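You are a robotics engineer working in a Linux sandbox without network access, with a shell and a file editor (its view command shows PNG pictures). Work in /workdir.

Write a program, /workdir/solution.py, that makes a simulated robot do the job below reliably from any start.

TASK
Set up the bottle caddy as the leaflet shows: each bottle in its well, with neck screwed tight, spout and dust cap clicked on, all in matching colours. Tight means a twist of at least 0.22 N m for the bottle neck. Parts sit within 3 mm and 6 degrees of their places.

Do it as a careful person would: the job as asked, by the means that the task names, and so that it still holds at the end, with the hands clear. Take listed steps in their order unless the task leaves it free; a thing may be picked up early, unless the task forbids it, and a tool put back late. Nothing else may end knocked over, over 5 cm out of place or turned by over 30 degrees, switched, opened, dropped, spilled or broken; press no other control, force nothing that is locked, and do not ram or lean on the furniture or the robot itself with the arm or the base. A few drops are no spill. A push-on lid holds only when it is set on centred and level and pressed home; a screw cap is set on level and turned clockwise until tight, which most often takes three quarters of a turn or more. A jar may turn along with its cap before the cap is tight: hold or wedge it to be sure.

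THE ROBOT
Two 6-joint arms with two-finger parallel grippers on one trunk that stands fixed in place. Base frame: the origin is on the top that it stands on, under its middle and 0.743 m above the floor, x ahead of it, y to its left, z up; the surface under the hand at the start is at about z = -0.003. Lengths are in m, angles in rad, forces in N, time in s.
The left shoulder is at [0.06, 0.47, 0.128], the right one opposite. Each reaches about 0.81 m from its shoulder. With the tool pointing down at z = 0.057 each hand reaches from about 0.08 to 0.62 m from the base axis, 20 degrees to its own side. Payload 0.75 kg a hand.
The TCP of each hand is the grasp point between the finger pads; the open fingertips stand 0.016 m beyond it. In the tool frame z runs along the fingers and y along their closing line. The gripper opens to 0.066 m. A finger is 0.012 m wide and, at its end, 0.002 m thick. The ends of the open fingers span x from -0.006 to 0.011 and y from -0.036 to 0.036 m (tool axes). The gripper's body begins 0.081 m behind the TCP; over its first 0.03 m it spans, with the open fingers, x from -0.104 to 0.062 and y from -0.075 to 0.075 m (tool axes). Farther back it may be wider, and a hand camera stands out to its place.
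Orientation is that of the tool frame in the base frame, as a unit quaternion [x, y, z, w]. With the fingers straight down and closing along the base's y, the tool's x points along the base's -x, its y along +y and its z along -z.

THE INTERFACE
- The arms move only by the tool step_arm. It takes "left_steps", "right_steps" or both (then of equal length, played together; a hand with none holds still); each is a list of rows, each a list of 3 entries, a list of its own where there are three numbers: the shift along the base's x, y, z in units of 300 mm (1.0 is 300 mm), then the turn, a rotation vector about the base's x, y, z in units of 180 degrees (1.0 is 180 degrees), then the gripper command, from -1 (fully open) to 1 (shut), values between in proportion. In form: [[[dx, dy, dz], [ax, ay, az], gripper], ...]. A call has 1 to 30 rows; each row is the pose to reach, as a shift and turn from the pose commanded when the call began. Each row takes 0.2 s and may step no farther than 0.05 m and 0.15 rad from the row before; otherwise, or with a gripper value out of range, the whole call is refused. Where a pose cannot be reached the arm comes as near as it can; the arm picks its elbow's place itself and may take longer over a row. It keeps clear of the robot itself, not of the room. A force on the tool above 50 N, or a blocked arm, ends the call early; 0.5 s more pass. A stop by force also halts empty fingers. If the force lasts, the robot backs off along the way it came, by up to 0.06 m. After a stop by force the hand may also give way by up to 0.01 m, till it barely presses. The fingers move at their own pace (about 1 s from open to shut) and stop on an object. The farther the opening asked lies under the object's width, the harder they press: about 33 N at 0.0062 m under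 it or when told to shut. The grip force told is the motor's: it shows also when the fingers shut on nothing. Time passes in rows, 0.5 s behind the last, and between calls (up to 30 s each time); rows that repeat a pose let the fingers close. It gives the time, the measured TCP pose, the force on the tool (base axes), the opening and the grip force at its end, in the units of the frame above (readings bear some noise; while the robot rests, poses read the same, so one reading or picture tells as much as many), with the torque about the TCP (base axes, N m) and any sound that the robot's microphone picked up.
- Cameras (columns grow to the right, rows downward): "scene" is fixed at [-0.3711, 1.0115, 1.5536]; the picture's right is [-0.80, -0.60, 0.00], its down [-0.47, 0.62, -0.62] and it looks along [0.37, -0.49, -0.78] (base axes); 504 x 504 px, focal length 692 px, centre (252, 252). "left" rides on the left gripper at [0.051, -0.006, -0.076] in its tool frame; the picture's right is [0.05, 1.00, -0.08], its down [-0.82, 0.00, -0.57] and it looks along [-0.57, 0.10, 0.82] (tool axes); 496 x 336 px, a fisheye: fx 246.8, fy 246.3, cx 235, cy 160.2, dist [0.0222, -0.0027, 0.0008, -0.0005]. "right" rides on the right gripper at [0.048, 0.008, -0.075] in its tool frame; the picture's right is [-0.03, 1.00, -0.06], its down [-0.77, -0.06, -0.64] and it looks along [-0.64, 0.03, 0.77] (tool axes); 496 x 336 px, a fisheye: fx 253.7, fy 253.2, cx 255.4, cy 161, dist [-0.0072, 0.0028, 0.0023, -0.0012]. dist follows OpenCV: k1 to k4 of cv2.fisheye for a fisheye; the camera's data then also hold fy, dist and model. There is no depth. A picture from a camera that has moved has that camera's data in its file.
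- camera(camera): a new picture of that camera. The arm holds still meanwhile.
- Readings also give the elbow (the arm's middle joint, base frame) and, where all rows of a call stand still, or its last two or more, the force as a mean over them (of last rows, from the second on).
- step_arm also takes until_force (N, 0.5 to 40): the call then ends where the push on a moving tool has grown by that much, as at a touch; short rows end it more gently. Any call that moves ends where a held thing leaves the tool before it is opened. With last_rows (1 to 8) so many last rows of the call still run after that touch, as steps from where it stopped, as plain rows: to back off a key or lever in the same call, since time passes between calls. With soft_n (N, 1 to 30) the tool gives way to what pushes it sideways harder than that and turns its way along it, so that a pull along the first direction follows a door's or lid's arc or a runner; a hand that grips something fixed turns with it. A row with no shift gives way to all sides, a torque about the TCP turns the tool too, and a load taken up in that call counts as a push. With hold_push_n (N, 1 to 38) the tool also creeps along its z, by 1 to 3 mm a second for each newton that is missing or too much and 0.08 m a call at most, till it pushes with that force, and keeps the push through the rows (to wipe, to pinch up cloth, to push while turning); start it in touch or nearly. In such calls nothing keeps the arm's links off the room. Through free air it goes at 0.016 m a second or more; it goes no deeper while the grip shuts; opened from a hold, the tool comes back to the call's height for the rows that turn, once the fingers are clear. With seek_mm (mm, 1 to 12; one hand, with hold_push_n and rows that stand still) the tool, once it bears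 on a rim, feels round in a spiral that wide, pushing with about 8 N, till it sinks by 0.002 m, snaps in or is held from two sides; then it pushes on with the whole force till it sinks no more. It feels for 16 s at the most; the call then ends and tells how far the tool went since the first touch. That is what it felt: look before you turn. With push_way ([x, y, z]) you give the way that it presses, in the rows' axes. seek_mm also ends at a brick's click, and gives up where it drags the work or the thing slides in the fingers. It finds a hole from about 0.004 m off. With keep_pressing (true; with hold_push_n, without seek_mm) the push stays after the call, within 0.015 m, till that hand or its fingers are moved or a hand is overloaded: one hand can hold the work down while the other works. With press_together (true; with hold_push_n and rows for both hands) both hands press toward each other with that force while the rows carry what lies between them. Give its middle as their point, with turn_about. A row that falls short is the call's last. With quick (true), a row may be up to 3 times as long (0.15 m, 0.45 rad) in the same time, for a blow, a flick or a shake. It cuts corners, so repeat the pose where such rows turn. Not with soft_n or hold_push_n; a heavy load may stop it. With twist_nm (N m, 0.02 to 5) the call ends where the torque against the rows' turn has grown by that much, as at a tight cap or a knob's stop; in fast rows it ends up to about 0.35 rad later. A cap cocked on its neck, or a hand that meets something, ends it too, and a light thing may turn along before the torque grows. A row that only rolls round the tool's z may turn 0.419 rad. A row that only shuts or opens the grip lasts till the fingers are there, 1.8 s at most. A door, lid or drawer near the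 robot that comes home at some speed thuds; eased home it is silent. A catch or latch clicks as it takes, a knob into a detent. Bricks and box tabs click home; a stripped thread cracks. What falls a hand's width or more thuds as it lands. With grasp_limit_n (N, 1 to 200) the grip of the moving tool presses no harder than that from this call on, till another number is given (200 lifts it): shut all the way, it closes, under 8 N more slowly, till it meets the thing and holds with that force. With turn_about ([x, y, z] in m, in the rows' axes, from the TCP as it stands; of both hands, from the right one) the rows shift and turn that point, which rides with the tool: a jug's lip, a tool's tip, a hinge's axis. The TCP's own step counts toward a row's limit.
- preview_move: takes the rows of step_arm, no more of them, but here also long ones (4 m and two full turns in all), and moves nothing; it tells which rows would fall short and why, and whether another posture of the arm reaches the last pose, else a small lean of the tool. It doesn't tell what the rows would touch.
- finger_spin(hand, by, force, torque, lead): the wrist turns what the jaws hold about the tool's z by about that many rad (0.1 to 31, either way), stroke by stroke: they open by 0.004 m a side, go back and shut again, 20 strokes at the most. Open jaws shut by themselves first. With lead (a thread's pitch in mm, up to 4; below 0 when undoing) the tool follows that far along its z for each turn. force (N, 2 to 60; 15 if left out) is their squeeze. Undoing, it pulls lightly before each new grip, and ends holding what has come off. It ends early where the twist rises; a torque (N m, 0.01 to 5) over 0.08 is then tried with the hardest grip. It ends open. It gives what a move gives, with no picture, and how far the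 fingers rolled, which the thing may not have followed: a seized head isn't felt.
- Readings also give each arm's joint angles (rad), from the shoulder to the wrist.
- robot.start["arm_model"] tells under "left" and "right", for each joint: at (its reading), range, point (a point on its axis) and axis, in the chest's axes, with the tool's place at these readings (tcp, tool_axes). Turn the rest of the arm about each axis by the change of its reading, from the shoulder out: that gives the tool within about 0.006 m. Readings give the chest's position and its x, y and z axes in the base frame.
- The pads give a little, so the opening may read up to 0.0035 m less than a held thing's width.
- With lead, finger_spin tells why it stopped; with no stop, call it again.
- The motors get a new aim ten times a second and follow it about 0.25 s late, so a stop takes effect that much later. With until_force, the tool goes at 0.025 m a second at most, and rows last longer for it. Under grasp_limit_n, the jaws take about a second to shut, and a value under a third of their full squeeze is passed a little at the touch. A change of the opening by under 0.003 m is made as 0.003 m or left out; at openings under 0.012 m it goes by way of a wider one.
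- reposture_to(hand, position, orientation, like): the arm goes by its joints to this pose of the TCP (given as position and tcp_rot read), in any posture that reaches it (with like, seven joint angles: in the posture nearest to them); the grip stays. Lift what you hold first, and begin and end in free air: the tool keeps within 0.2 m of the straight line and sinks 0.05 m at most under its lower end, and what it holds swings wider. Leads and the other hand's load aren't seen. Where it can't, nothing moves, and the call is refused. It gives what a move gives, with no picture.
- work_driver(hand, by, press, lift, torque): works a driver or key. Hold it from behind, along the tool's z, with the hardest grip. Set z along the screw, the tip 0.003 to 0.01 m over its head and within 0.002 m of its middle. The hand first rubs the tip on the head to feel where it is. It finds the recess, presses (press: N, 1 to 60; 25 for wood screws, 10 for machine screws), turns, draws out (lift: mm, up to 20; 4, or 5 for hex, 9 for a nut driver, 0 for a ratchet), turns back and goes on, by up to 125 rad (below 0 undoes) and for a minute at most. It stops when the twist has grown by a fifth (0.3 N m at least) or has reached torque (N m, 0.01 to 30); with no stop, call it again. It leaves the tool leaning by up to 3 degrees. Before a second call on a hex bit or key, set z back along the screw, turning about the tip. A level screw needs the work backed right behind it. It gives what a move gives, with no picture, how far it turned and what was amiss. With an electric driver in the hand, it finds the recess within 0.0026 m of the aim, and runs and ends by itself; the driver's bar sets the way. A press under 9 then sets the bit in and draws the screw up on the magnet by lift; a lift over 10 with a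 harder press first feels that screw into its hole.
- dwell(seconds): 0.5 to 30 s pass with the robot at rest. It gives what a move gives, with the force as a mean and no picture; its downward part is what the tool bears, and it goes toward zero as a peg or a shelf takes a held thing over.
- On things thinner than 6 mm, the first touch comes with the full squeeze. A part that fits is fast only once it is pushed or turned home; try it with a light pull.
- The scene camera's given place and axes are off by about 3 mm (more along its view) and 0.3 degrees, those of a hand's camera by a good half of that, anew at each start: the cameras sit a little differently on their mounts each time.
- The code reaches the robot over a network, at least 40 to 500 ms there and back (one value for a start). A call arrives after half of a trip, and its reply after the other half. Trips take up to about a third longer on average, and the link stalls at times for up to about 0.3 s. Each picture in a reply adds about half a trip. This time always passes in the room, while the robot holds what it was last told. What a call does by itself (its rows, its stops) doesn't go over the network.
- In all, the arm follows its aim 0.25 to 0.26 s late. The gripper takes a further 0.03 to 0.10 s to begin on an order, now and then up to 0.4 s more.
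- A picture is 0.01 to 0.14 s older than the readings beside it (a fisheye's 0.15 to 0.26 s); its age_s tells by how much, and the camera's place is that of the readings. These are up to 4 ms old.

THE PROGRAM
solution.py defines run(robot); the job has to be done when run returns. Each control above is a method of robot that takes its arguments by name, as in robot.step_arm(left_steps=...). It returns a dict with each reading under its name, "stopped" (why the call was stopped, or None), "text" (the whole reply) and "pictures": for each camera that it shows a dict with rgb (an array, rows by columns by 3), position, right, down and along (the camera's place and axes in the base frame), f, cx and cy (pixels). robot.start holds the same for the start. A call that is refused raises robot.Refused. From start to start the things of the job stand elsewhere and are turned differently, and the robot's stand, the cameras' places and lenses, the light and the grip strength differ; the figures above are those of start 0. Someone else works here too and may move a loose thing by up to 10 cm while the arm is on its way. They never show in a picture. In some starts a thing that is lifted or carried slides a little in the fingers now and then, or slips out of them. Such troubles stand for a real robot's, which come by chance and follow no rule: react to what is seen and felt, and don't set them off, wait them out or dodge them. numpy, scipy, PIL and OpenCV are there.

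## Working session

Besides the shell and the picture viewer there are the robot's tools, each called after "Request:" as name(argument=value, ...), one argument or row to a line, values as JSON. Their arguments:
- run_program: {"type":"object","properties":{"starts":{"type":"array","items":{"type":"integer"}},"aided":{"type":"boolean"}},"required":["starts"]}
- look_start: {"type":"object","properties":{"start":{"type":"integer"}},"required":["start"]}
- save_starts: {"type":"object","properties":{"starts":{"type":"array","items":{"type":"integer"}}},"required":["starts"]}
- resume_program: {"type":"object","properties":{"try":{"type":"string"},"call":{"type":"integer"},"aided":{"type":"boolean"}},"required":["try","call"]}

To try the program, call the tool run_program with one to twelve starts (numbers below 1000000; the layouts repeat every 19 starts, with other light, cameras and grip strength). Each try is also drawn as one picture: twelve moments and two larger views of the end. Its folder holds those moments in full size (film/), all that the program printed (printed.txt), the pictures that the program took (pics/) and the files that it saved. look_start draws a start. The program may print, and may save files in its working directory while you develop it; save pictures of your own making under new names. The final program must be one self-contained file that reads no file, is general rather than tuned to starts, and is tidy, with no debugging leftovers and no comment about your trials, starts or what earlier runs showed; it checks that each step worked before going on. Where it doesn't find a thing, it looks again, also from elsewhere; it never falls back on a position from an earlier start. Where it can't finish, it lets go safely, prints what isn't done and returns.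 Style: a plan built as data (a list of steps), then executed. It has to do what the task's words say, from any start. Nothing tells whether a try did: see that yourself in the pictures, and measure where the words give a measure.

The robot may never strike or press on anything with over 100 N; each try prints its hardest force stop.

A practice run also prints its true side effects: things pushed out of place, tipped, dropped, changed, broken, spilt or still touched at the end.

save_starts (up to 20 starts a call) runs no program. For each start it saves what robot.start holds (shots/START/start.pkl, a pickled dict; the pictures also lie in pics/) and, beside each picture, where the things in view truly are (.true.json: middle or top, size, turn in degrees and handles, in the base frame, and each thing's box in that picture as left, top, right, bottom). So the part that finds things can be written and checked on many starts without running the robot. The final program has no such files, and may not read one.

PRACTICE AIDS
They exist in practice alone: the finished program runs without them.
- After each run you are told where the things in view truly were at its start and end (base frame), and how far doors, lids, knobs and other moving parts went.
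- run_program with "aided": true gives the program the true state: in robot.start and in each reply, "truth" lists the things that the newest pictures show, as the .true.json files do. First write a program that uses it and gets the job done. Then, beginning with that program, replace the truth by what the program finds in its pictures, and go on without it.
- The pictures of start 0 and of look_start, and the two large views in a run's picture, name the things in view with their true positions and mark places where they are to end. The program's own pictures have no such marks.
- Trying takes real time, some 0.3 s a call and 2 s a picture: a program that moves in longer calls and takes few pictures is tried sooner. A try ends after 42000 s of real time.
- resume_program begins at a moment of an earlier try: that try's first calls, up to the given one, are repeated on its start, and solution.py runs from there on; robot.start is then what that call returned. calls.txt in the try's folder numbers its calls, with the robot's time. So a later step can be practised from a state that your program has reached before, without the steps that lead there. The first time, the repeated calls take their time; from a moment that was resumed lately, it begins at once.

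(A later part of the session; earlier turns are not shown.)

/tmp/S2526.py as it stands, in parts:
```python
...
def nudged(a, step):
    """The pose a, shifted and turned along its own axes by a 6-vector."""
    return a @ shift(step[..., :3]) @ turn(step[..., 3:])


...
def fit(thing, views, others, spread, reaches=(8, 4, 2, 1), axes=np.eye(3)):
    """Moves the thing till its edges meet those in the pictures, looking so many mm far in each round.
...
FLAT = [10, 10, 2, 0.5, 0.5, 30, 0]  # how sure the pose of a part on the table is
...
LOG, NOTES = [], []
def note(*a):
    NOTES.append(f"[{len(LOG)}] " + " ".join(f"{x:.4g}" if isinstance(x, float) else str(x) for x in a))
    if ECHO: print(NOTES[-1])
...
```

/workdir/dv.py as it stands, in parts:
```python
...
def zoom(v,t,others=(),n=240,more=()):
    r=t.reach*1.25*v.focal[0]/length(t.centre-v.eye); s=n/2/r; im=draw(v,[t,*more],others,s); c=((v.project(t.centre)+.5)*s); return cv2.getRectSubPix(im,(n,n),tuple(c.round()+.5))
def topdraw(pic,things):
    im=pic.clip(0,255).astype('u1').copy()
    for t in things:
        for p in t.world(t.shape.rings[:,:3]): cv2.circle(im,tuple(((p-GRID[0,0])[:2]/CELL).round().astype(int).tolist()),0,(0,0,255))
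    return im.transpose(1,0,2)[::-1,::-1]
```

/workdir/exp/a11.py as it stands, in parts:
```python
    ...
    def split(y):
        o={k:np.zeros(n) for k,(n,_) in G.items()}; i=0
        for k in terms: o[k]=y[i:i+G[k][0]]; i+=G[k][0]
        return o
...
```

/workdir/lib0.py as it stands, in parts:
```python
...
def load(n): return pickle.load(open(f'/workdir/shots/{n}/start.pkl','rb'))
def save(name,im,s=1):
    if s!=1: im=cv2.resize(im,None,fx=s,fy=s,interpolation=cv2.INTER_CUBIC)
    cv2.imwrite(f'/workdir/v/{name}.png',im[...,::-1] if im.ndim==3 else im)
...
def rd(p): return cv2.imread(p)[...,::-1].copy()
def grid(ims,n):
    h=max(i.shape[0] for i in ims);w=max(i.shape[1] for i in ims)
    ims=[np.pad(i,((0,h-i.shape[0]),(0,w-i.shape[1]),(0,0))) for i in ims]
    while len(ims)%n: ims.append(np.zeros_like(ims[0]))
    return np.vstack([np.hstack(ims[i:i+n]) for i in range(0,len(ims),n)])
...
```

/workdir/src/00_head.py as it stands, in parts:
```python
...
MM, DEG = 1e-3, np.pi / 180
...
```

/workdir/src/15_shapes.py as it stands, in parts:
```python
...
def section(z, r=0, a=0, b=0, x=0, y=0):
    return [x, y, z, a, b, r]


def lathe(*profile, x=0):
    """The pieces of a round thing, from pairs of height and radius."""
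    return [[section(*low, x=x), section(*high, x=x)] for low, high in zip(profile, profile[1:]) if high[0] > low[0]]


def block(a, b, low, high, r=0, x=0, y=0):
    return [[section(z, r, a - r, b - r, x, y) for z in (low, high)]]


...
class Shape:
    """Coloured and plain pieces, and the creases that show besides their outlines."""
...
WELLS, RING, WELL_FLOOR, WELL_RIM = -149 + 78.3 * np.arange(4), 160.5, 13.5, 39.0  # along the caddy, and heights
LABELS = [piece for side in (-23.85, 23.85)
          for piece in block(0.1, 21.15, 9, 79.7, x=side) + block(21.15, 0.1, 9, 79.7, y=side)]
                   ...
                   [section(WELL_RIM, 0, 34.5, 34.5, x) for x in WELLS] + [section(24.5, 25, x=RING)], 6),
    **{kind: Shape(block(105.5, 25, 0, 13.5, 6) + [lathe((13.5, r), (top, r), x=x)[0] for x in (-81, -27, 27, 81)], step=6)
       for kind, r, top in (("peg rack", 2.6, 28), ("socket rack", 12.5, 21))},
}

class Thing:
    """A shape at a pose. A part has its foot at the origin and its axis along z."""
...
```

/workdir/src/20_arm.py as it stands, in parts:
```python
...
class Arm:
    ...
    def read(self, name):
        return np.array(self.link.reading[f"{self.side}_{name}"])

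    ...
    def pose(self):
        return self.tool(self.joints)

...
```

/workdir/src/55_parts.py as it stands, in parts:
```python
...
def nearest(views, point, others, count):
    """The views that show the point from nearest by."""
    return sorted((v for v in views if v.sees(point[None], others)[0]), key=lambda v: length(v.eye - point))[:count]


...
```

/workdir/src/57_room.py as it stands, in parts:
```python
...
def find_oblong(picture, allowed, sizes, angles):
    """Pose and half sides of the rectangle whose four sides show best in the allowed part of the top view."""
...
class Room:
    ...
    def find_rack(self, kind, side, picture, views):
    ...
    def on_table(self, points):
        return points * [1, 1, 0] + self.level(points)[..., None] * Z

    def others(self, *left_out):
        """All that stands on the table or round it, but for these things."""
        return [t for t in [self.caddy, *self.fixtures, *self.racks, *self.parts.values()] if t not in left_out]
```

```bash
cd /workdir && cat src/45_sight.py src/55_parts.py src/57_room.py src/60_hands.py; cat dv.py build.py dev_tail.py
```

```text
# ---------------------------------------------------------------- fitting shapes to pictures

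# Hue and its leeway in degrees, and the saturations between which a colour begins to count.
TINTS = {"green": (108, 30, 0.15, 0.5), "orange": (26, 10, 0.35, 0.85), "red": (-5, 14, 0.25, 0.65),
         "yellow": (47, 11, 0.35, 0.85), "copper": (14, 16, 0.35, 0.75), "walnut": (18, 14, 0.1, 0.35),
         "beech": (26, 9, 0.2, 0.6), "white": (0, 999, 0.4, 0.05)}
Edges = namedtuple("Edges", "view points pixels normals coloured")


def likeness(rgb, colour):
    """From 0 to 1, how much these white-balanced pixels look like the colour."""
    hue, leeway, pale, vivid = TINTS[colour]
    hsv = cv2.cvtColor(rgb.astype(np.float32).reshape(1, -1, 3), cv2.COLOR_RGB2HSV).reshape(rgb.shape)
    off = np.abs((hsv[..., 0] - hue + 180) % 360 - 180) / leeway
    return np.exp(-off ** 3) * ((hsv[..., 1] - pale) / (vivid - pale)).clip(0, 1) * ((hsv[..., 2] - 15) / 30).clip(0, 1)


def outline(thing, view, others):
    """The edges of the thing that the view should show. Normals point away from the coloured side."""
    shape, eye = thing.shape, thing.local(view.eye)
    lines = shape.edges(eye)
    crease = np.arange(len(lines))[::-1] < shape.creases
    seen = entry(shape.planes, eye, unit(lines[:, :3] - eye), -0.4 * MM).min(0) > length(lines[:, :3] - eye)
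    points, ways, crease = lines[seen, :3], lines[seen, 3:], crease[seen]
    aside = unit(np.cross(points - eye, ways)) * MM

    def beside(offset):
        """0 for nothing, 1 for a plain and 2 for a coloured piece, so many mm to the side of each point."""
        hit = entry(shape.planes, eye, unit(points + offset * aside - eye))
        return np.isfinite(hit.min(0)) * (1 + shape.coloured[hit.argmin(0)])

    behind, ahead = beside(-0.45), beside(0.45)
    aside[ahead > behind] *= -1
    coloured = (behind == 2) != (ahead == 2)
    keep = np.where(coloured, beside(-2.5 * length(eye) / view.focal[0] / MM) == 2, (behind != ahead) | crease)
    keep[keep] = view.sees(thing.world(points[keep]), others)
    pixels, along, out = [view.project(thing.world((points + step)[keep])) for step in (0, ways * 1e-4, aside)]
    normals = unit(along - pixels)[:, ::-1] * [1, -1]
    normals *= np.sign(dot(normals, out - pixels))[:, None]
    return Edges(view, points[keep], pixels, normals, coloured[keep])


def feel(edges, colour, reach):
    """How many pixels along each normal the picture's edge lies, and from 0 to 1 how distinct it is."""
    steps = np.arange(-int(2 * reach) - 4, int(2 * reach) + 5) / 2
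    line = edges.pixels[:, None] + steps[:, None] * edges.normals[:, None]
    along = edges.normals[:, None, ::-1] * [0.7, -0.7]
    strip = edges.view.colours(np.array([line - along, line + along])).mean(0)
    change = length(strip[:, 5:-1] + strip[:, 4:-2] - strip[:, 2:-4] - strip[:, 1:-5]) / (strip.mean((1, 2))[:, None] + 30)
    like = likeness(strip, colour)
    strength = np.where(edges.coloured[:, None], 2.6 * np.sqrt(change * (like[:, :-6] - like[:, 6:]).clip(0)), 1.6 * change)
    peak = (change[:, 1:-1] >= change[:, :-2]) & (change[:, 1:-1] > change[:, 2:])
    strength = strength[:, 1:-1] * peak
    rows, best = np.arange(len(strip)), (strength * (1 - 0.6 * (steps[4:-4] / reach) ** 2)).argmax(1)
    before, at, after = [change[rows, best + k] for k in range(3)]
    fine = ((after - before) / (4 * at - 2 * before - 2 * after + 1e-9)).clip(-0.5, 0.5)
    return steps[4 + best] + fine / 2, strength[rows, best].clip(0, 1)


def fit(thing, views, others, spread, reaches=(8, 4, 2, 1), axes=np.eye(3)):
    """Moves the thing till its edges meet those in the pictures, looking so many mm far in each round.

    spread is how sure its pose is: mm along and degrees about the axes, then percent of its size.
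    Returns the moved thing and the share of its outline that the pictures confirm.
    """
    pivot, x, score = pose(axes, thing.centre), np.zeros(7), 0.0
    spread, hung = np.multiply(spread, [MM] * 3 + [DEG] * 3 + [0.01]) + 1e-7, inverse(pivot) @ thing.pose

    def moved(x):
        return Thing(thing.kind, thing.colour, nudged(pivot, x[:6]) @ hung, thing.size * (1 + x[6]), thing.shape)

    def misses(x):
        guess = moved(x)
        return np.concatenate([(dot(e.view.project(guess.world(e.points)) - e.pixels, e.normals) - offset)
                               for e, offset, _ in felt])[:, None]

    for reach in reaches:
        outlines = [e for e in (outline(moved(x), view, others) for view in views) if len(e.points) > 4]
        if not outlines:
            return thing, 0.0
        spans = [max(2.0, reach * MM * e.view.focal[0] / length(thing.centre - e.view.eye)) for e in outlines]
        felt = [(e, *feel(e, thing.colour, span)) for e, span in zip(outlines, spans)]
        strength = np.concatenate([s for _, _, s in felt])
        x = solve(misses, x, spread, np.mean(spans) * np.array([1.0, 0.45]), 0.6 * np.mean(spans) / (strength[:, None] + 1e-3))
    coloured = np.concatenate([e.coloured for e in outlines]) + 0.3
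    return moved(x), (coloured * strength / (1 + (misses(x)[:, 0] / 1.1) ** 4)).sum() / (coloured.sum() + 8)
# ---------------------------------------------------------------- finding the parts

# How each kind of part can rest on a top: the angle of its axis from the vertical. The first is the usual one.
RESTS = {"bottle": (0, 90), "jigger": (0, 88, 180), "neck": (0, 112, 90, 180), "spout": (90, 107, 71, 0), "cap": (91.5, 0, 180)}
PARTS = [(kind, colour) for kind in RESTS for colour in (["copper"] if kind == "jigger" else COLOURS)]
FOUND = 0.3  # the least score of a thing that is there
FLAT = [10, 10, 2, 0.5, 0.5, 30, 0]  # how sure the pose of a part on the table is


def nearest(views, point, others, count):
    """The views that show the point from nearest by."""
    return sorted((v for v in views if v.sees(point[None], others)[0]), key=lambda v: length(v.eye - point))[:count]


def resting(part, tilt, yaw, spot):
    """The part as it rests on a top, with its middle above the spot."""
    part = part.at(turn(Z, yaw) @ turn(Y, tilt * DEG))
    low = np.append(part.centre[:2], part.bottom)
    return part.at(shift(spot - low) @ part.pose)


def flipped(part):
    return part.at(part.pose @ shift(Z * part.height) @ turn(Y, np.pi))


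def patches(view, colour):
    """The ray to the middle and the solid angle of each patch of a colour in the picture."""
    if colour not in view.patches:
        like = likeness(cv2.GaussianBlur(view.rgb, (0, 0), 0.8) * view.arm.balance, colour) * view.clear_mask()
        found = []
        for level in (0.42, 0.56, 0.7):
            mask = cv2.morphologyEx((like > level).astype(np.uint8), cv2.MORPH_OPEN, np.ones((3, 3)))
            _, _, stats, middles = cv2.connectedComponentsWithStats(cv2.morphologyEx(mask, cv2.MORPH_CLOSE, np.ones((7, 7))))
            found.append(np.column_stack([middles, stats[:, 4] / view.focal.prod()])[1:])
        view.patches[colour] = np.vstack(found)
    return view.rays(view.patches[colour][:, :2]), view.patches[colour][:, 2]


def sightings(part, views, others, count):
    """Level shifts that take the resting part to where most pictures show a patch of its colour and size."""
    sections = part.shape.pieces[part.shape.coloured].reshape(-1, 6)
    radii, heights = breadth(sections, COMPASS[::6]).max(1) * part.size, sections[:, 2]
    middle, area = part.world(Z * np.average(heights, weights=radii)), 2 * radii.mean() * np.ptp(heights) * part.size
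    spots, sources = [], []
    for k, view in enumerate(views):
        rays, angles = patches(view, part.colour)
        distance = (middle[2] - view.eye[2]) / rays[:, 2].clip(None, -0.01)
        points, share = view.eye + rays * distance[:, None], angles * distance ** 2 / area
        good = (distance < 0.6) & (share > 0.15) & (share < 2.6) & view.sees(points, others, 0)
        spots += list((points + unit(rays * [1, 1, 0]) * 0.02 * (part.kind == "bottle"))[good])
        sources += [k] * good.sum()
    spots, sources, found = np.reshape(spots, (-1, 3)), np.array(sources), []
    while len(spots) and len(found) < count:
        near = np.exp(-(length(spots[:, None] - spots) / (0.4 * part.reach + 3 * MM)) ** 2)
        near = near[sum(near[sources == k].max(0) for k in set(sources)).argmax()]
        found.append(np.average(spots, 0, near) - middle)
        spots, sources = spots[near < 0.05], sources[near < 0.05]
    return found


def colour_share(part, views, others):
    """How much of the part's coloured surface shows its colour."""
    shares = [0.0]
    for edges in (outline(part, view, others) for view in views):
        inside = (edges.pixels - 3 * edges.normals)[edges.coloured]
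        shares += list(likeness(edges.view.colours(inside), part.colour) > 0.25) if len(inside) else []
    return np.mean(shares)


def open_end(cap, views, others):
    """Above 0 where the pictures show the cap's dark hole at its foot, below 0 where they show it at its top."""
    ring, vote = COMPASS[::2], 0.0
    for view, (height, sign) in itertools.product(views, [(0, 1), (cap.shape.height, -1)]):
        end = cap.world(Z * height)
        facing = -sign * unit(view.eye - end) @ cap.axis
        pixels = facing * 0.01 * view.focal[0] / length(view.eye - end)
        if facing > 0.25 and view.sees(end[None], others)[0]:
            middle, lip = [view.colours(view.project(cap.world(Z * height + ring * r * MM))).max(1) for r in (2, 6.6)]
            vote += sign * min(pixels, 10) * np.clip(0.8 - np.median(middle) / np.percentile(lip, 60), -0.2, 0.2)
    return vote


def find_part(part, views, others, level, tilts):
    """The best match for the part in the pictures, and its score. level(point) is the table's height."""
    best, reach = (0.0, None), part.reach / MM
    for tilt in tilts:
        base = resting(part, tilt, 0, Z * level(0.3 * X))
        lying = 0 < tilt < 180
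        yaws = np.arange(0, 360, 60) if lying else [0, 30, 60] if part.kind == "bottle" else [0]
        for move in sightings(base, views, others, 3):
            middle = move + base.world(Z * part.shape.pieces[part.shape.coloured][..., 2].mean())
            close = nearest(views, middle, others, 7)
            place = shift(move + Z * (level(middle) - level(0.3 * X)) - middle) @ base.pose
            spread = [15, 15, 8 if lying else 2, 3, 3, 40, 0] if lying else FLAT
            tries = [fit(part.at(shift(middle) @ turn(Z, yaw * DEG) @ place), close[:4], others, spread, (3 + reach / 6, 5, 3)) for yaw in yaws]
            guess, score = fit(max(tries, key=lambda t: t[1])[0], close, others, spread, (5, 3, 1))
            score *= colour_share(guess, close, others)
            note("      ", part, guess.centre, len(close), score)
            best = max(best, (score, guess), key=lambda b: b[0])
    if best[1] and part.kind == "cap" and open_end(best[1], views, others) < 0:
        return flipped(best[1]), best[0]
    return best[::-1]
# ---------------------------------------------------------------- the room

CELL = 3 * MM
GRID = np.dstack(np.meshgrid(np.arange(-0.2, 0.85, CELL), np.arange(-0.75, 0.75, CELL), -5 * MM)).astype(np.float32)


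def fixture(kind, pieces, place=np.eye(4), colour="beech"):
    return Thing(kind, colour, place, shape=Shape(pieces, step=15))


POLE = fixture("pole", lathe((-10, 57), (50, 57), (100, 32), (110, 20), (900, 20)))


def top_view(views):
    """The table's top, as the median of the pictures at each point of GRID."""
    points, layers = GRID.reshape(-1, 3), []
    for view in views:
        pixels = view.project(points).astype(np.float32).reshape(GRID.shape[:2] + (2,))
        seen = (cv2.remap(view.clear_mask(), pixels, None, cv2.INTER_NEAREST) > 0) & (length(GRID - view.eye) < 0.6)
        layers.append(np.where(seen[..., None], view.colours(pixels), np.inf).astype(np.float32))
    layers = np.sort(layers, axis=0)
    middle = np.take_along_axis(layers, np.isfinite(layers).sum(0)[None] // 2, 0)[0]
    return np.where(np.isfinite(middle), middle, 0)


def find_oblong(picture, allowed, sizes, angles):
    """Pose and half sides of the rectangle whose four sides show best in the allowed part of the top view."""
    smooth = np.log(cv2.GaussianBlur(picture, (0, 0), 0.8) + 20)
    down, across = np.gradient(smooth, axis=(0, 1))
    best = (-1,)
    for angle in angles:
        axes = turn(Z, angle)[:2, :2].T
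        contrast = [np.tanh(length(across * way[0] + down * way[1]) / 0.14) * allowed for way in axes]
        for half in sizes:
            score, span = allowed * 1.0, int(length(half) / CELL) + 2
            for k, side in itertools.product((0, 1), (-1, 1)):
                ends = (side * half[k] * axes[k] + np.outer([-0.9, 0.9], half[1 - k] * axes[1 - k])) / CELL + span
                line = cv2.line(np.zeros((2 * span + 1,) * 2, np.float32), *ends.round().astype(int).tolist(), 1)
                score *= cv2.filter2D(contrast[k].astype(np.float32), -1, line / line.sum()).clip(0.02) ** (k + 1)
            if score.max() > best[0]:
                best = score.max(), shift(GRID.reshape(-1, 3)[score.argmax()]) @ turn(Z, angle), half
    return best[1:]


def find_leaflet(points, views):
    """The leaflet is the leaning plane that holds most of the points seen."""
    points = points[(points[:, 2] > 0.01) & (length(points - [0.55, 0, 0.12]) < 0.45)]
    trios = np.random.default_rng(0).choice(points, (300, 3))
    normals = unit(np.cross(trios[:, 1] - trios[:, 0], trios[:, 2] - trios[:, 0]))
    on = (np.abs(normals @ points.T - dot(normals, trios[:, 0])[:, None]) < 2 * MM) & (np.abs(normals[:, :1]) > 0.5)
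    points = points[on[on.sum(1).argmax()]]
    normal = np.linalg.eigh(np.cov(points.T))[1][:, 0]
    across = unit(np.cross(Z, normal * np.sign(normal[0])))
    place = frame(np.cross(normal * np.sign(normal[0]), across), across, points.mean(0))
    low, high = np.percentile(carry(inverse(place), points), [0.5, 99.5], axis=0)
    foot = -(place[2, 3] + 5 * MM) / place[2, 2]
    sheet = block(1, (high - low)[1] / 2 / MM + 25, 0, (high[2] - foot) / MM + 18)
    return fixture("leaflet", sheet, place @ shift([MM, (low + high)[1] / 2, foot]), "white")


def balance_white(arm, leaflet, views):
    spots = np.random.default_rng(0).uniform(-0.9, 0.9, (300, 3)) * [0, leaflet.shape.radius, leaflet.height / 2]
    spots = leaflet.world(spots + Z * leaflet.height / 2)
    paper = np.vstack([v.colours(v.project(spots))[v.sees(spots)] for v in views if v.arm is arm and leaflet.local(v.eye)[0] < -0.1])
    arm.balance = arm.balance / np.median(paper / (paper.mean(1, keepdims=True) + 1e-6), axis=0).astype(np.float32)


class Room:
    """The furniture and the parts, as the pictures show them."""

    def __init__(self, arms, views):
        self.leaflet = find_leaflet(calibrate(arms, views), views)
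        for arm in arms:
            balance_white(arm, self.leaflet, views)
        picture = top_view(views)
        self.find_caddy(picture, views)
        self.find_furniture(picture, arms)
        self.parts, self.racks, self.slope = {}, [], np.array([0, 0, self.caddy.pose[2, 3]])
        for kind, colour in PARTS:
            part, score = find_part(Thing(kind, colour, np.eye(4), self.caddy.size), views, self.others(), self.level, RESTS[kind][:1])
            note("found", kind, colour, score, part and part.centre, part and part.axis)
            if score > FOUND:
                self.parts[kind, colour] = part
        self.find_level()
        self.racks = [self.find_rack(kind, side, picture, views) for kind, side in (("peg rack", 1), ("socket rack", -1))]
        self.wells = self.read_labels(views)
        note(setattr(self, "picture", picture), self.slope, self.wells)

    def find_caddy(self, picture, views):
        middle = (np.abs(GRID[..., :2] - [0.29, 0]) < [0.16, 0.34]).all(-1)
        plate = breadth(SHAPES["caddy"].pieces[0, 0], np.array([X, Y]))
        place, half = find_oblong(picture, middle, np.outer(np.arange(0.9, 1.11, 0.025), plate), np.arange(-104, -75, 2) * DEG)
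        self.caddy, score = fit(Thing("caddy", "walnut", place, half[0] / plate[0]), views, [self.leaflet],
                                [9, 9, 6, 0.1, 0.1, 3, 3], (8, 5, 3, 2, 1))
        note("caddy", self.caddy.pose[:3, 3], gap(self.caddy.pose, turn(Z, -np.pi / 2))[1] / DEG, self.caddy.size, score)
        if score < FOUND:
            raise Setback("the caddy is not in the pictures")

    def find_furniture(self, picture, arms):
        yaw = np.arctan2(self.caddy.pose[1, 1], self.caddy.pose[0, 1])
        place = find_oblong(picture, picture.any(2), [np.array([0.4, 0.6])], yaw + np.arange(-4, 4.1, 0.5) * DEG)[0]
        place[2, 3] = self.caddy.pose[2, 3]
        self.table = fixture("table", block(400, 600, -100, 0), place)
        stand = block(75, self.leaflet.shape.radius / MM - 5, 0, 3, x=75)
        self.fixtures = [self.leaflet, fixture("stand", stand, frame(Z, self.leaflet.pose[:3, 1], self.leaflet.pose[:3, 3])),
                         fixture("wall", block(900, 100, 0, 900, y=-695), place), POLE,
                         fixture("counter", block(900, 100, 0, 200, y=760) + block(100, 900, 0, 250, x=530), place)]
        for arm in arms:
            base = block(160, 110, 0, 6, x=-48) + lathe((0, 100), (12, 95), (12, 69), (85, 69), (165, 58))
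            self.fixtures.append(fixture("base", base + block(60, 55, 0, 80, x=-110), shift(arm.shoulder * [1, 1, 0])))

    def find_level(self):
        """The table's top is where the caddy and the standing parts have their feet."""
        feet = np.array([t.pose[:3, 3] for t in [self.caddy, *self.parts.values()] if t.axis[2] > 0.9])
        self.slope = solve(lambda x: feet[:, :2] @ x[:2, None] + x[2] - feet[:, 2:], self.slope, [0.01] * 3, [9 * MM, 2 * MM], MM)
        self.table.pose = frame(np.append(-self.slope[:2], 1), self.table.pose[:3, 1], self.on_table(self.table.centre))

    def find_rack(self, kind, side, picture, views):
        allowed = clearance(GRID[:, :, None] + Z * 9 * MM, np.zeros(1), self.others()) > 7 * MM
        allowed &= (GRID[..., 1] * side > 0) & (np.abs(self.table.local(GRID)[..., :2]) < [0.39, 0.59]).all(-1)
        plate = breadth(SHAPES[kind].pieces[0, 0], np.array([X, Y])) * self.caddy.size
        tries = []
        for angles in np.arange(0, 180, 3).reshape(6, -1) * DEG:
            rack = Thing(kind, "beech", find_oblong(picture, allowed, [plate], angles)[0], self.caddy.size)
            rack.pose[:3, 3] = self.on_table(rack.centre)
            tries.append(fit(rack, nearest(views, rack.centre, [], 10), self.others(), FLAT, (9, 6, 3, 1)))
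        note(kind, [round(float(t[1]), 2) for t in tries])
        return max(tries, key=lambda t: t[1])[0]

    def read_labels(self, views):
        """Where along the caddy each colour's well is, by the labels on their fronts."""
        front = np.array([[x, -34.6, z] for x in np.arange(-24, 25, 3) for z in (21, 25, 29, 33)])
        match = np.zeros((4, 4))
        for view, k in itertools.product(views, range(4)):
            spots = self.caddy.world((front + X * WELLS[k]) * MM)
            seen = view.sees(spots, self.others(self.caddy)) & (unit(spots - view.eye) @ self.caddy.pose[:3, 1] > 0.2)
            match[k] += [likeness(view.colours(view.project(spots)), colour) @ seen for colour in COLOURS]
        note(match.round())
        return {COLOURS[c]: WELLS[k] for k, c in zip(*linear_sum_assignment(-match))}

    def level(self, points):
        return points[..., :2] @ self.slope[:2] + self.slope[2]

    def on_table(self, points):
        return points * [1, 1, 0] + self.level(points)[..., None] * Z

    def others(self, *left_out):
        """All that stands on the table or round it, but for these things."""
        return [t for t in [self.caddy, *self.fixtures, *self.racks, *self.parts.values()] if t not in left_out]
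# ---------------------------------------------------------------- moving and looking

# Hand poses for the left arm, mirrored for the right one: x, y, z, yaw and pitch in degrees.
HOME = (0.36, 0.40, 0.28, 0, 0)
SURVEY = [(0.43, 0.27, 0.31, 70, 40), (0.38, 0.26, 0.31, 85, 20), (0.33, 0.38, 0.28, 110, -20), (0.12, 0.07, 0.29, 0, 10),
          (0.15, 0.11, 0.30, 0, -20), (0.18, 0.08, 0.24, 10, -20), (0.48, 0.15, 0.25, 0, -20), (0.14, 0.19, 0.28, -150, 40),
          (0.23, 0.15, 0.32, -150, 40), (0.48, 0.08, 0.28, -170, 40), (0.48, 0.18, 0.27, -140, 40),
          (0.48, 0.32, 0.29, -180, 40), (0.45, 0.46, 0.31, -90, 30), (0.43, 0.10, 0.24, -70, -30), (0.39, 0.36, 0.26, -40, -10)]



class Hands:
    """Both arms, and the model of the room that they move in."""

    def __init__(self, robot):
        self.link = Link(robot)
        self.arms = [Arm(self.link, "left"), Arm(self.link, "right")]
        self.views = []
        self.things = [fixture("table", block(900, 900, -100, 140)), fixture("wall", block(900, 100, 0, 900, y=-650)),
                       fixture("counter", block(900, 100, 0, 170, y=750)),
                       fixture("leaflet", block(10, 330, 0, 340), shift([0.43, 0.03, 0]) @ turn(Y, 30 * DEG)),
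                       fixture("pole", lathe((0, 60), (110, 60), (110, 25), (900, 25)))]

    def stance(self, arm, x, y, z, yaw, pitch):
        return arm.joints_for(shift([x, y * arm.sign, z]) @ turn(Z, yaw * arm.sign * DEG) @ turn(Y, np.pi + pitch * DEG))

    def travel(self, arm, goal):
        path = arm.route(goal, lambda q: clearance(*arm.bulk(q, arm.width), self.things))
        arm.glide(path)
        note("travel", len(path), ((arm.joints - goal) * 1e3).round(1), (arm.sag * 1e3).round(1))

    def look(self, arm):
        self.views.append(View(arm, self.link("camera", camera=arm.side)["pictures"][arm.side]))
        return self.views[-1]

    def survey(self):
        for arm in self.arms[::-1]:
            self.travel(arm, self.stance(arm, *HOME))
        for arm in self.arms:
            for stance in SURVEY + [HOME]:
                self.travel(arm, self.stance(arm, *stance))
                self.look(arm)
        return calibrate(self.arms, self.views)
import sys, importlib
sys.path.insert(0,'/workdir')
import build, os
open(f'/tmp/S{os.getpid()}.py','w').write(build.dev(os.environ.get('EXP')))
sys.path.insert(0,'/tmp'); S=importlib.import_module(f'S{os.getpid()}'); S.ECHO=True
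sys.modules['S']=S
for _v in list(vars(S).values()):
    if isinstance(_v,type) and _v.__module__==S.__name__: _v.__module__='S'
from lib0 import load, save, truth0, rd, grid, plot, pickle, json
globals().update({k:v for k,v in vars(S).items() if not k.startswith('__')})
def readlog(run):
    start,L=pickle.load(open(f'/workdir/runs/{run}/log.pkl','rb')); return start,L
class Done(BaseException): pass
class Replay:
    class Refused(Exception): pass
    def __init__(s,run,upto=10**9): s.run=run; s.start,s.L=readlog(run); s.i=0; s.upto=upto; s.files=picfiles(run,s.L)
    def __getattr__(s,name):
        if name.startswith('__'): raise AttributeError(name)
        def call(**kw):
            if s.i>=min(len(s.L),s.upto): raise Done()
            n,k,o,t=s.L[s.i]; s.i+=1; S.LOG.append(s.L[s.i-1])
            if n!=name or set(k)!=set(kw) or k.get('camera')!=kw.get('camera'): print('DIVERGED',s.i,n,name); raise Done()
            if isinstance(o,str): raise s.Refused(o)
            return {**o,'pictures':{c:{**p,'rgb':rd(s.files[s.i])} for c,p in o['pictures'].items()}}
        return call

import glob,types
def picfiles(run,L):
    F=sorted([f for f in glob.glob(f'/workdir/runs/{run}/pics/*.png') if not f.split('/')[-1].startswith('000_')],key=lambda f:int(f.split('/')[-1].split('_')[0]))
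    return dict(zip([i+1 for i,l in enumerate(L) if l[0]=='camera'],F))
def allviews(run,ncal=20):
    start,L=readlog(run); F=picfiles(run,L); link=Link(types.SimpleNamespace(start=start)); arms=[Arm(link,'left'),Arm(link,'right')]; V=[]
    for i,(n,k,o,t) in enumerate(L):
        if isinstance(o,str): continue
        if 'left_position' in o: link.reading=o
        if n=='camera' and k['camera']!='scene' and i+1 in F:
            a=arms[k['camera']=='right']; v=View(a,{**o['pictures'][a.side],'rgb':rd(F[i+1])}); v.i=i+1; v.read=link.reading; v.truth=o.get('truth'); V.append(v)
    P=calibrate(arms,V[:ncal])
    for v in V: v.place()
    return link,arms,V,P
def ortho(v,T,xr,zr,ppm=5,g=10):
    "rectify onto plane x-z of T, mm"
    x,z=np.meshgrid(np.arange(xr[0],xr[1],1/ppm),np.arange(zr[1],zr[0],-1/ppm))
    im=cv2.remap(v.rgb,v.project(carry(T,np.stack([x,0*x,z],-1).reshape(-1,3)*MM)).reshape(x.shape+(2,)).astype('f4'),None,cv2.INTER_CUBIC); im=(255*(im/255)**.75).astype('u1')
    for a in range(-500,500,g):
        for b in range(-500,500,g): cv2.circle(im,(round((a-xr[0])*ppm),round((zr[1]-b)*ppm)),1,(255,0,255) if a==0 or b==0 else (0,0,255),-1)
        if a%(2*g)==0: cv2.putText(im,str(a),(round((a-xr[0])*ppm)-8,12),0,.38,(0,0,255)); cv2.putText(im,str(a),(0,round((zr[1]-a)*ppm)+4),0,.38,(0,0,255))
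    return im
class Fake:
    "kinematic stand-in"
    class Refused(Exception): pass
    def __init__(s,n): s.start=load(n); s.r=dict(s.start); l=Link(s); s.a={k:Arm(l,k) for k in('left','right')}; l.reading=s.r; s.rows=0
    def step_arm(s,**kw):
        for k,a in s.a.items():
            if k+'_steps' in kw:
                m,w,g=kw[k+'_steps'][-1]; s.rows+=len(kw[k+'_steps']); T=a.read_pose(); T=pose(turn(w,np.pi)[:3,:3]@T[:3,:3],T[:3,3]+np.array(m)*.3)
                s.r[k+'_position']=T[:3,3]; s.r[k+'_tcp_rot']=Rotation.from_matrix(T[:3,:3]).as_quat(); s.r[k+'_joint angles']=np.insert(a.joints_for(T)*[-a.sign,1,1,-a.sign,1,-a.sign],2,0)
        return {**s.r,'stopped':None}
    def camera(s,camera): return {'pictures':s.start['pictures']}
def cached(run,n=32):
    f=f'/tmp/c_{run}.pkl'
    if not os.path.exists(f):
        S.ECHO=False; pickle.dump(allviews(run,n),open(f,'wb')); S.ECHO=True
    return pickle.load(open(f,'rb'))
def truths(V):
    out=[]
    for v in V:
        for t in (v.truth or []):
            if not any(o['name']==t['name'] and length(np.subtract(o['centre'],t['centre']))<.01 for o in out): out.append(t)
    return out
def draw(v,things,others=(),s=1,im=None):
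    im=cv2.resize((255*(v.rgb/255)**.8).astype('u1'),None,fx=s,fy=s,interpolation=cv2.INTER_CUBIC) if im is None else im
    for t in things:
        e=outline(t,v,[o for o in others if o is not t])
        for p,c in zip(e.pixels,e.coloured): cv2.circle(im,tuple(((p+.5)*s).astype(int).tolist()),int(s>2),(0,0,255) if c else (255,0,255),-1)
    return im
def zoom(v,t,others=(),n=240,more=()):
    r=t.reach*1.25*v.focal[0]/length(t.centre-v.eye); s=n/2/r; im=draw(v,[t,*more],others,s); c=((v.project(t.centre)+.5)*s); return cv2.getRectSubPix(im,(n,n),tuple(c.round()+.5))
def topdraw(pic,things):
    im=pic.clip(0,255).astype('u1').copy()
    for t in things:
        for p in t.world(t.shape.rings[:,:3]): cv2.circle(im,tuple(((p-GRID[0,0])[:2]/CELL).round().astype(int).tolist()),0,(0,0,255))
    return im.transpose(1,0,2)[::-1,::-1]
"""build.py [experiment.py] -> development solution.py ; build.py final -> clean solution.py"""
import sys, glob, re
def source(): return "\n\n".join(open(f).read() for f in sorted(glob.glob('/workdir/src/*.py')))
def dev(exp=None): 
    s=source()
    if 'def run(' not in s: s+="\ndef run(robot): pass\n"
    return s+("\n\n"+open(exp).read() if exp else "")+open('/workdir/dev_tail.py').read()
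if __name__=='__main__':
    if sys.argv[1:]==['final']: s="".join(l for l in source().splitlines(True) if not re.match(r'\s*note\(',l))
    else: s=dev(*sys.argv[1:])
    compile(s,'solution.py','exec'); open('/workdir/solution.py','w').write(s); print(len(s.splitlines()),'lines')


# ---- development only
import pickle, time, traceback
np.set_printoptions(precision=4, suppress=True, linewidth=200)
LOG, NOTES = [], []
def note(*a):
    NOTES.append(f"[{len(LOG)}] " + " ".join(f"{x:.4g}" if isinstance(x, float) else str(x) for x in a))
    if ECHO: print(NOTES[-1])
ECHO = False
def extra(o):
    return [l for l in o["text"].split("\n") if not l.startswith(("left_", "right_", "chest", "clock", "taken")) and "allow a turn" not in l]
class Recorder:
    def __init__(s, robot):
        s.robot, s.start, s.Refused = robot, robot.start, robot.Refused
    def __getattr__(s, name):
        def call(**kw):
            try: o = getattr(s.robot, name)(**kw)
            except s.Refused as e:
                LOG.append((name, kw, str(e), time.time())); raise
            LOG.append((name, kw, {**o, "pictures": {c: {k: v for k, v in p.items() if k != "rgb"} for c, p in o["pictures"].items()}}, time.time()))
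            e = [l for l in extra(o) if "so far" not in l]
            if e: note("   robot:", name, e)
            return o
        return call
_run = globals().get("experiment") or run
def run(robot):
    t = time.time(); c = time.process_time()
    try: _run(Recorder(robot))
    except Exception:
        note(traceback.format_exc()); print(traceback.format_exc()[-600:])
    finally:
        note("real", time.time() - t, "cpu", time.process_time() - c)
        pickle.dump((robot.start, LOG), open("log.pkl", "wb")); open("notes.txt", "w").write("\n".join(NOTES) + "\n")
```

View /workdir/start0/pics/000_scene.png

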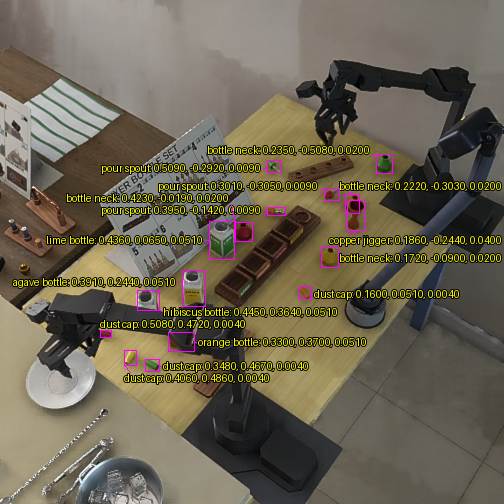

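```bash
cd /workdir && ls runs exp /tmp/r*.pkl /tmp/c_* ; cat exp/det.py; cat exp/e5.py; cat lib0.py
```

```text
/tmp/c_007_start0.pkl
/tmp/c_007_start1.pkl
/tmp/c_007_start2.pkl
/tmp/c_007_start3.pkl
/tmp/c_007_start4.pkl
/tmp/c_007_start5.pkl
/tmp/c_007_start6.pkl
/tmp/c_007_start7.pkl
/tmp/c_007_start8.pkl
/tmp/c_007_start9.pkl
/tmp/r0.pkl
/tmp/r1.pkl
/tmp/r2.pkl
/tmp/r3.pkl
/tmp/r4.pkl
/tmp/r5.pkl
/tmp/r6.pkl
/tmp/r7.pkl
/tmp/r8.pkl
/tmp/r9.pkl

exp:
a1.py
a10.py
a11.py
a12.py
a2.py
a3.py
a4.py
a5.py
a6.py
a7.py
a8.py
a9.py
ba.py
base.py
common.py
design.py
det.py
e1.py
e2.py
e3.py
e4.py
e4b.py
e5.py
shp.py

runs:
002_start3
003_start3
004_start0
004_start3
004_start9
005_start3
006_start3
007_start0
007_start1
007_start2
007_start3
007_start4
007_start5
007_start6
007_start7
007_start8
007_start9
from dv import *
S.ECHO=False
for n in map(int,sys.argv[1:]):
    link,arms,V,P=cached(f'007_start{n}'); S.ECHO=False; S.calibrate=lambda *a:P; t=time.time(); S.NOTES.clear(); R=Room(arms,V); pickle.dump((arms,V,R),open(f'/tmp/r{n}.pkl','wb'))
    print(n,round(time.time()-t),' '.join(x.split()[4][1:4] for x in S.NOTES if 'found' in x),*[x.split('rack')[1] for x in S.NOTES if 'rack' in x],''.join(c[0] for c in R.wells))
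def experiment(robot):
    Hands(robot).survey()
import pickle,json,numpy as np,cv2
def load(n): return pickle.load(open(f'/workdir/shots/{n}/start.pkl','rb'))
def save(name,im,s=1):
    if s!=1: im=cv2.resize(im,None,fx=s,fy=s,interpolation=cv2.INTER_CUBIC)
    cv2.imwrite(f'/workdir/v/{name}.png',im[...,::-1] if im.ndim==3 else im)
def truth0(n):
    out=[]
    for c in ('scene','left','right'):
        for t in json.load(open(f'/workdir/shots/{n}/pics/000_{c}.true.json'))['things']:
            if not any(o['name']==t['name'] and o.get('centre')==t.get('centre') for o in out): out.append(t)
    return out
def rd(p): return cv2.imread(p)[...,::-1].copy()
def grid(ims,n):
    h=max(i.shape[0] for i in ims);w=max(i.shape[1] for i in ims)
    ims=[np.pad(i,((0,h-i.shape[0]),(0,w-i.shape[1]),(0,0))) for i in ims]
    while len(ims)%n: ims.append(np.zeros_like(ims[0]))
    return np.vstack([np.hstack(ims[i:i+n]) for i in range(0,len(ims),n)])
np.set_printoptions(precision=4,suppress=True,linewidth=200)
def proj(pc,X):
    C=np.array([pc['right'],pc['down'],pc['along']]); c=(np.asarray(X,float)-pc['position'])@C.T
    if pc.get('model')=='fisheye':
        r=np.hypot(c[...,0],c[...,1])+1e-12; t=np.arctan2(r,c[...,2]); k=pc['dist']; d=t*(1+k[0]*t**2+k[1]*t**4+k[2]*t**6+k[3]*t**8)/r
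    else: d=1/c[...,2]
    return np.stack([pc['f']*c[...,0]*d+pc['cx'],pc.get('fy',pc['f'])*c[...,1]*d+pc['cy']],-1)
def rays(pc,uv):
    x=(uv[...,0]-pc['cx'])/pc['f']; y=(uv[...,1]-pc['cy'])/pc.get('fy',pc['f']); d=np.hypot(x,y)+1e-12
    if pc.get('model')=='fisheye':
        k=pc['dist']; t=d.copy()
        for _ in range(8): t=d/(1+k[0]*t**2+k[1]*t**4+k[2]*t**6+k[3]*t**8)
    else: t=np.arctan(d)
    return np.stack([x/d*np.sin(t),y/d*np.sin(t),np.cos(t)],-1)
def plot(series,w=600,h=260,title=''):
    im=np.full((h,w,3),255,np.uint8); xs=np.concatenate([s[0] for s in series]); ys=np.concatenate([s[1] for s in series])
    x0,x1,y0,y1=xs.min(),xs.max(),ys.min(),ys.max()+1e-9
    for (x,y),c in zip(series,[(0,0,255),(255,0,0),(0,150,0),(200,0,200),(0,0,0),(255,140,0)]*9):
        P=np.c_[10+(np.array(x)-x0)/(x1-x0)*(w-20),h-10-(np.array(y)-y0)/(y1-y0)*(h-30)].round().astype(np.int32); cv2.polylines(im,[P],False,c)
        for p in P: cv2.circle(im,tuple(p),2,c,-1)
    cv2.putText(im,f'{title} x[{x0:.3g},{x1:.3g}] y[{y0:.3g},{y1:.3g}]',(5,14),0,.45,(0,0,0)); cv2.rectangle(im,(0,0),(w-1,h-1),(0,0,0)); return im
```

```bash
cd /workdir && cat > /tmp/t.py <<'E'
from dv import *
ims=[]
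for n in (2,4,8,9):
    arms,V,R=pickle.load(open(f'/tmp/r{n}.pkl','rb'))
    ims.append(topdraw(R.picture,R.racks+[R.caddy])[30:320,30:470])
save('t',grid(ims,2),1.4)
E
./py /tmp/t.py
```

```text
(no output)
```

View /workdir/v/t.png

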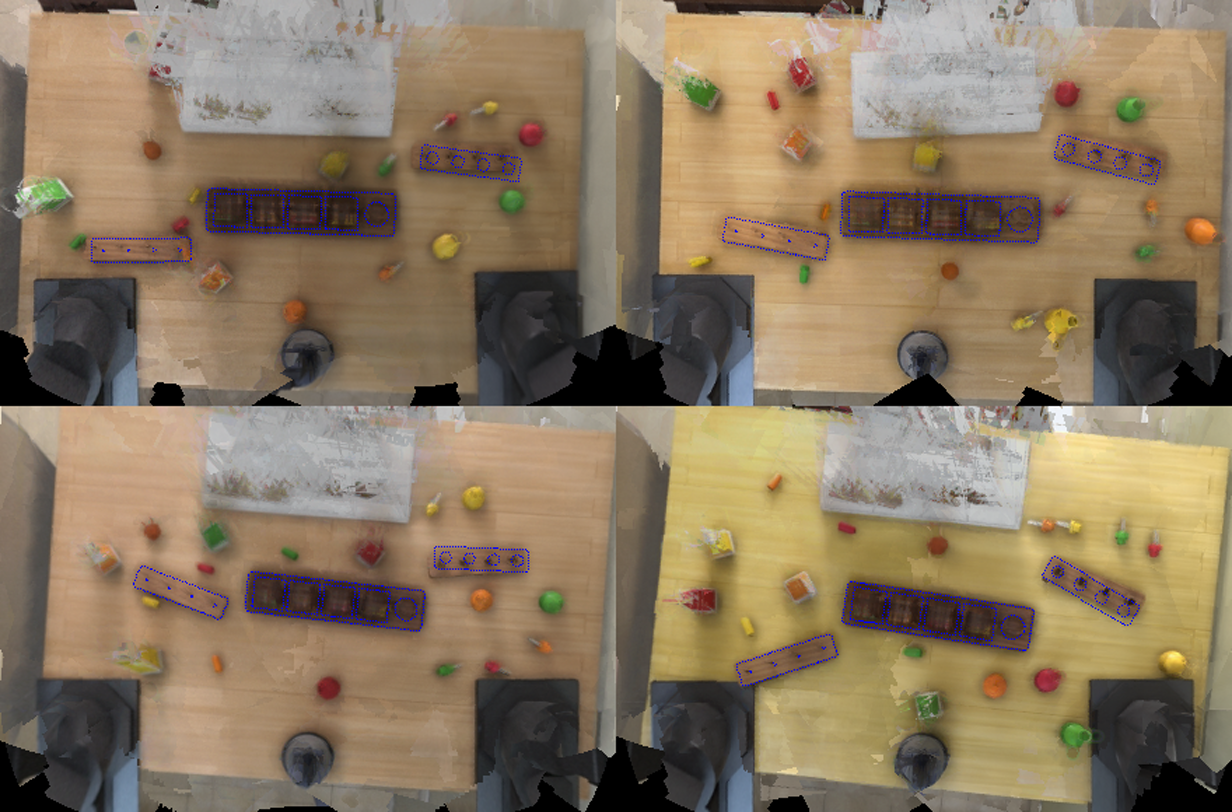

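```bash
cd /workdir && cat > /tmp/t.py <<'E'
from dv import *
ims=[]
for n,k in ((9,1),(8,1),(2,0)):
    arms,V,R=pickle.load(open(f'/tmp/r{n}.pkl','rb'))
    r=R.racks[k]
    for v in nearest(V,r.centre,[],4): ims.append(zoom(v,r,R.others(r),330))
save('t',grid(ims,4))
E
./py /tmp/t.py
```

```text
(no output)
```

View /workdir/v/t.png

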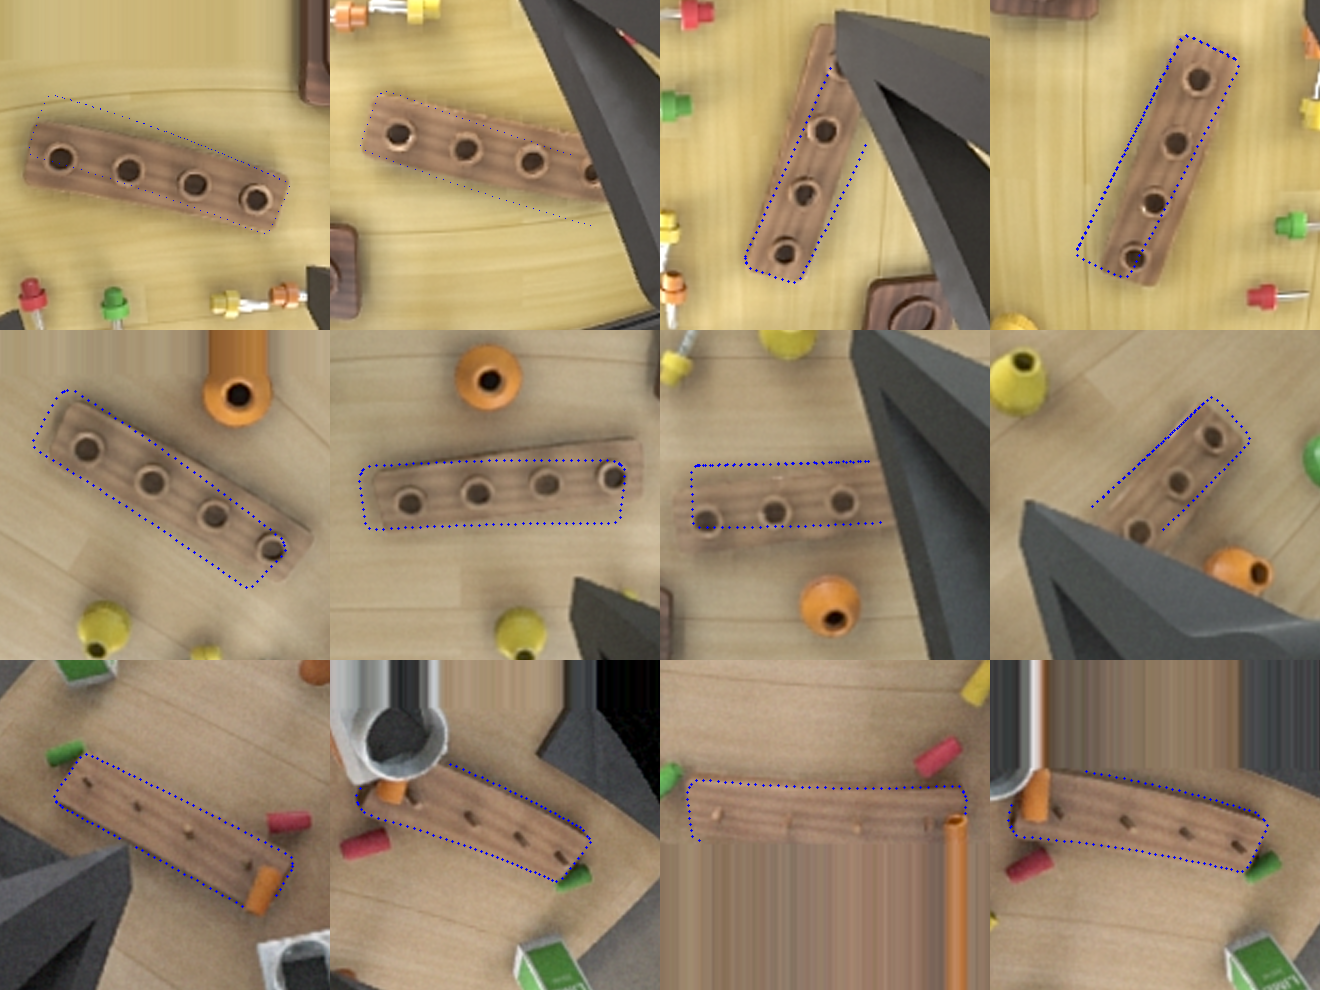

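```bash
cd /workdir && python3 - <<'E'
import re
p='src/15_shapes.py'; s=open(p).read()
s=s.replace('''    **{kind: Shape(block(105.5, 25, 0, 13.5, 6) + [lathe((13.5, r), (top, r), x=x)[0] for x in (-81, -27, 27, 81)], step=6)
       for kind, r, top in (("peg rack", 2.6, 28), ("socket rack", 12.5, 21))},
''','''    **{kind: Shape([], block(105.5, 25, 0, 13.5, 6) + [lathe((13.5, r), (top, r), x=x)[0] for x in PEGS],
                   [section(top, 0.7 * r, x=x) for x in PEGS] + [section(13.5, 6, 99.5, 19)], 7)
       for kind, r, top in (("peg rack", 2.6, 28), ("socket rack", 12.5, 21))},
''').replace('LABELS = [','PEGS = (-81, -27, 27, 81)\nLABELS = [')
open(p,'w').write(s)
p='src/57_room.py'; s=open(p).read()
a=s.index('        tries = []\n        for angles'); b=s.index('    def read_labels')
s=s[:a]+'''        places = [find_oblong(picture, allowed, [plate], angles)[0] for angles in np.arange(0, 180, 3).reshape(6, -1) * DEG]
        for _ in range(3):
            racks = [Thing(kind, "beech", pose(p[:3, :3], self.on_table(p[:3, 3])), self.caddy.size) for p in places]
            rack, score = max((fit(rack, nearest(views, rack.centre, [], 7), self.others(), FLAT, (9, 5, 2)) for rack in racks),
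                              key=lambda found: found[1])
            note(kind, score, rack.centre)
            places = nudged(rack.pose, np.vstack([np.zeros(6), np.kron([[1], [-1]], np.diag([0.012, 0.01, 0, 0, 0, 0.1])[[0, 1, 5]])]))
        return rack

'''+s[b:]
open(p,'w').write(s)
E
cat > /tmp/t.py <<'E'
from dv import *
ims=[]
S.ECHO=False
for n in map(int,sys.argv[2:]):
    arms,V,R=pickle.load(open(f'/tmp/r{n}.pkl','rb')); R.racks=[]; t=time.time(); S.NOTES.clear()
    R.racks=[R.find_rack(kind, side, R.picture, V) for kind, side in (("peg rack", 1), ("socket rack", -1))]
    print(n,round(time.time()-t),[x.split()[3] for x in S.NOTES])
    for r in R.racks:
        ims.append(zoom(nearest(V,r.centre,[],4)[1],r,R.others(r),260))
save(sys.argv[1],grid(ims,5))
E
(./py /tmp/t.py a 0 1 2 3 4 & ./py /tmp/t.py b 5 6 7 8 9; wait); ./py -c "
from lib0 import *
save('t',np.vstack([rd('v/a.png'),rd('v/b.png')]))"
```

```text
0 6 ['0.7038', '0.7143', '0.715', '0.5789', '0.58', '0.5805']
1 8 ['0.3955', '0.6308', '0.6288', '0.6526', '0.6528', '0.6539']
2 6 ['0.4787', '0.5063', '0.488', '0.2074', '0.2578', '0.3769']
3 6 ['0.5451', '0.5607', '0.5616', '0.6312', '0.6321', '0.6314']
4 7 ['0.3984', '0.545', '0.4927', '0.2945', '0.4551', '0.4571']
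5 8 ['0.4422', '0.5995', '0.6045', '0.5812', '0.6012', '0.6005']
6 8 ['0.4086', '0.5105', '0.5024', '0.6464', '0.6489', '0.6495']
7 6 ['0.7319', '0.8177', '0.8172', '0.2767', '0.3983', '0.3994']
8 8 ['0.3891', '0.3898', '0.3904', '0.2785', '0.4503', '0.4839']
9 6 ['0.5574', '0.5256', '0.5274', '0.3176', '0.577', '0.5785']
```

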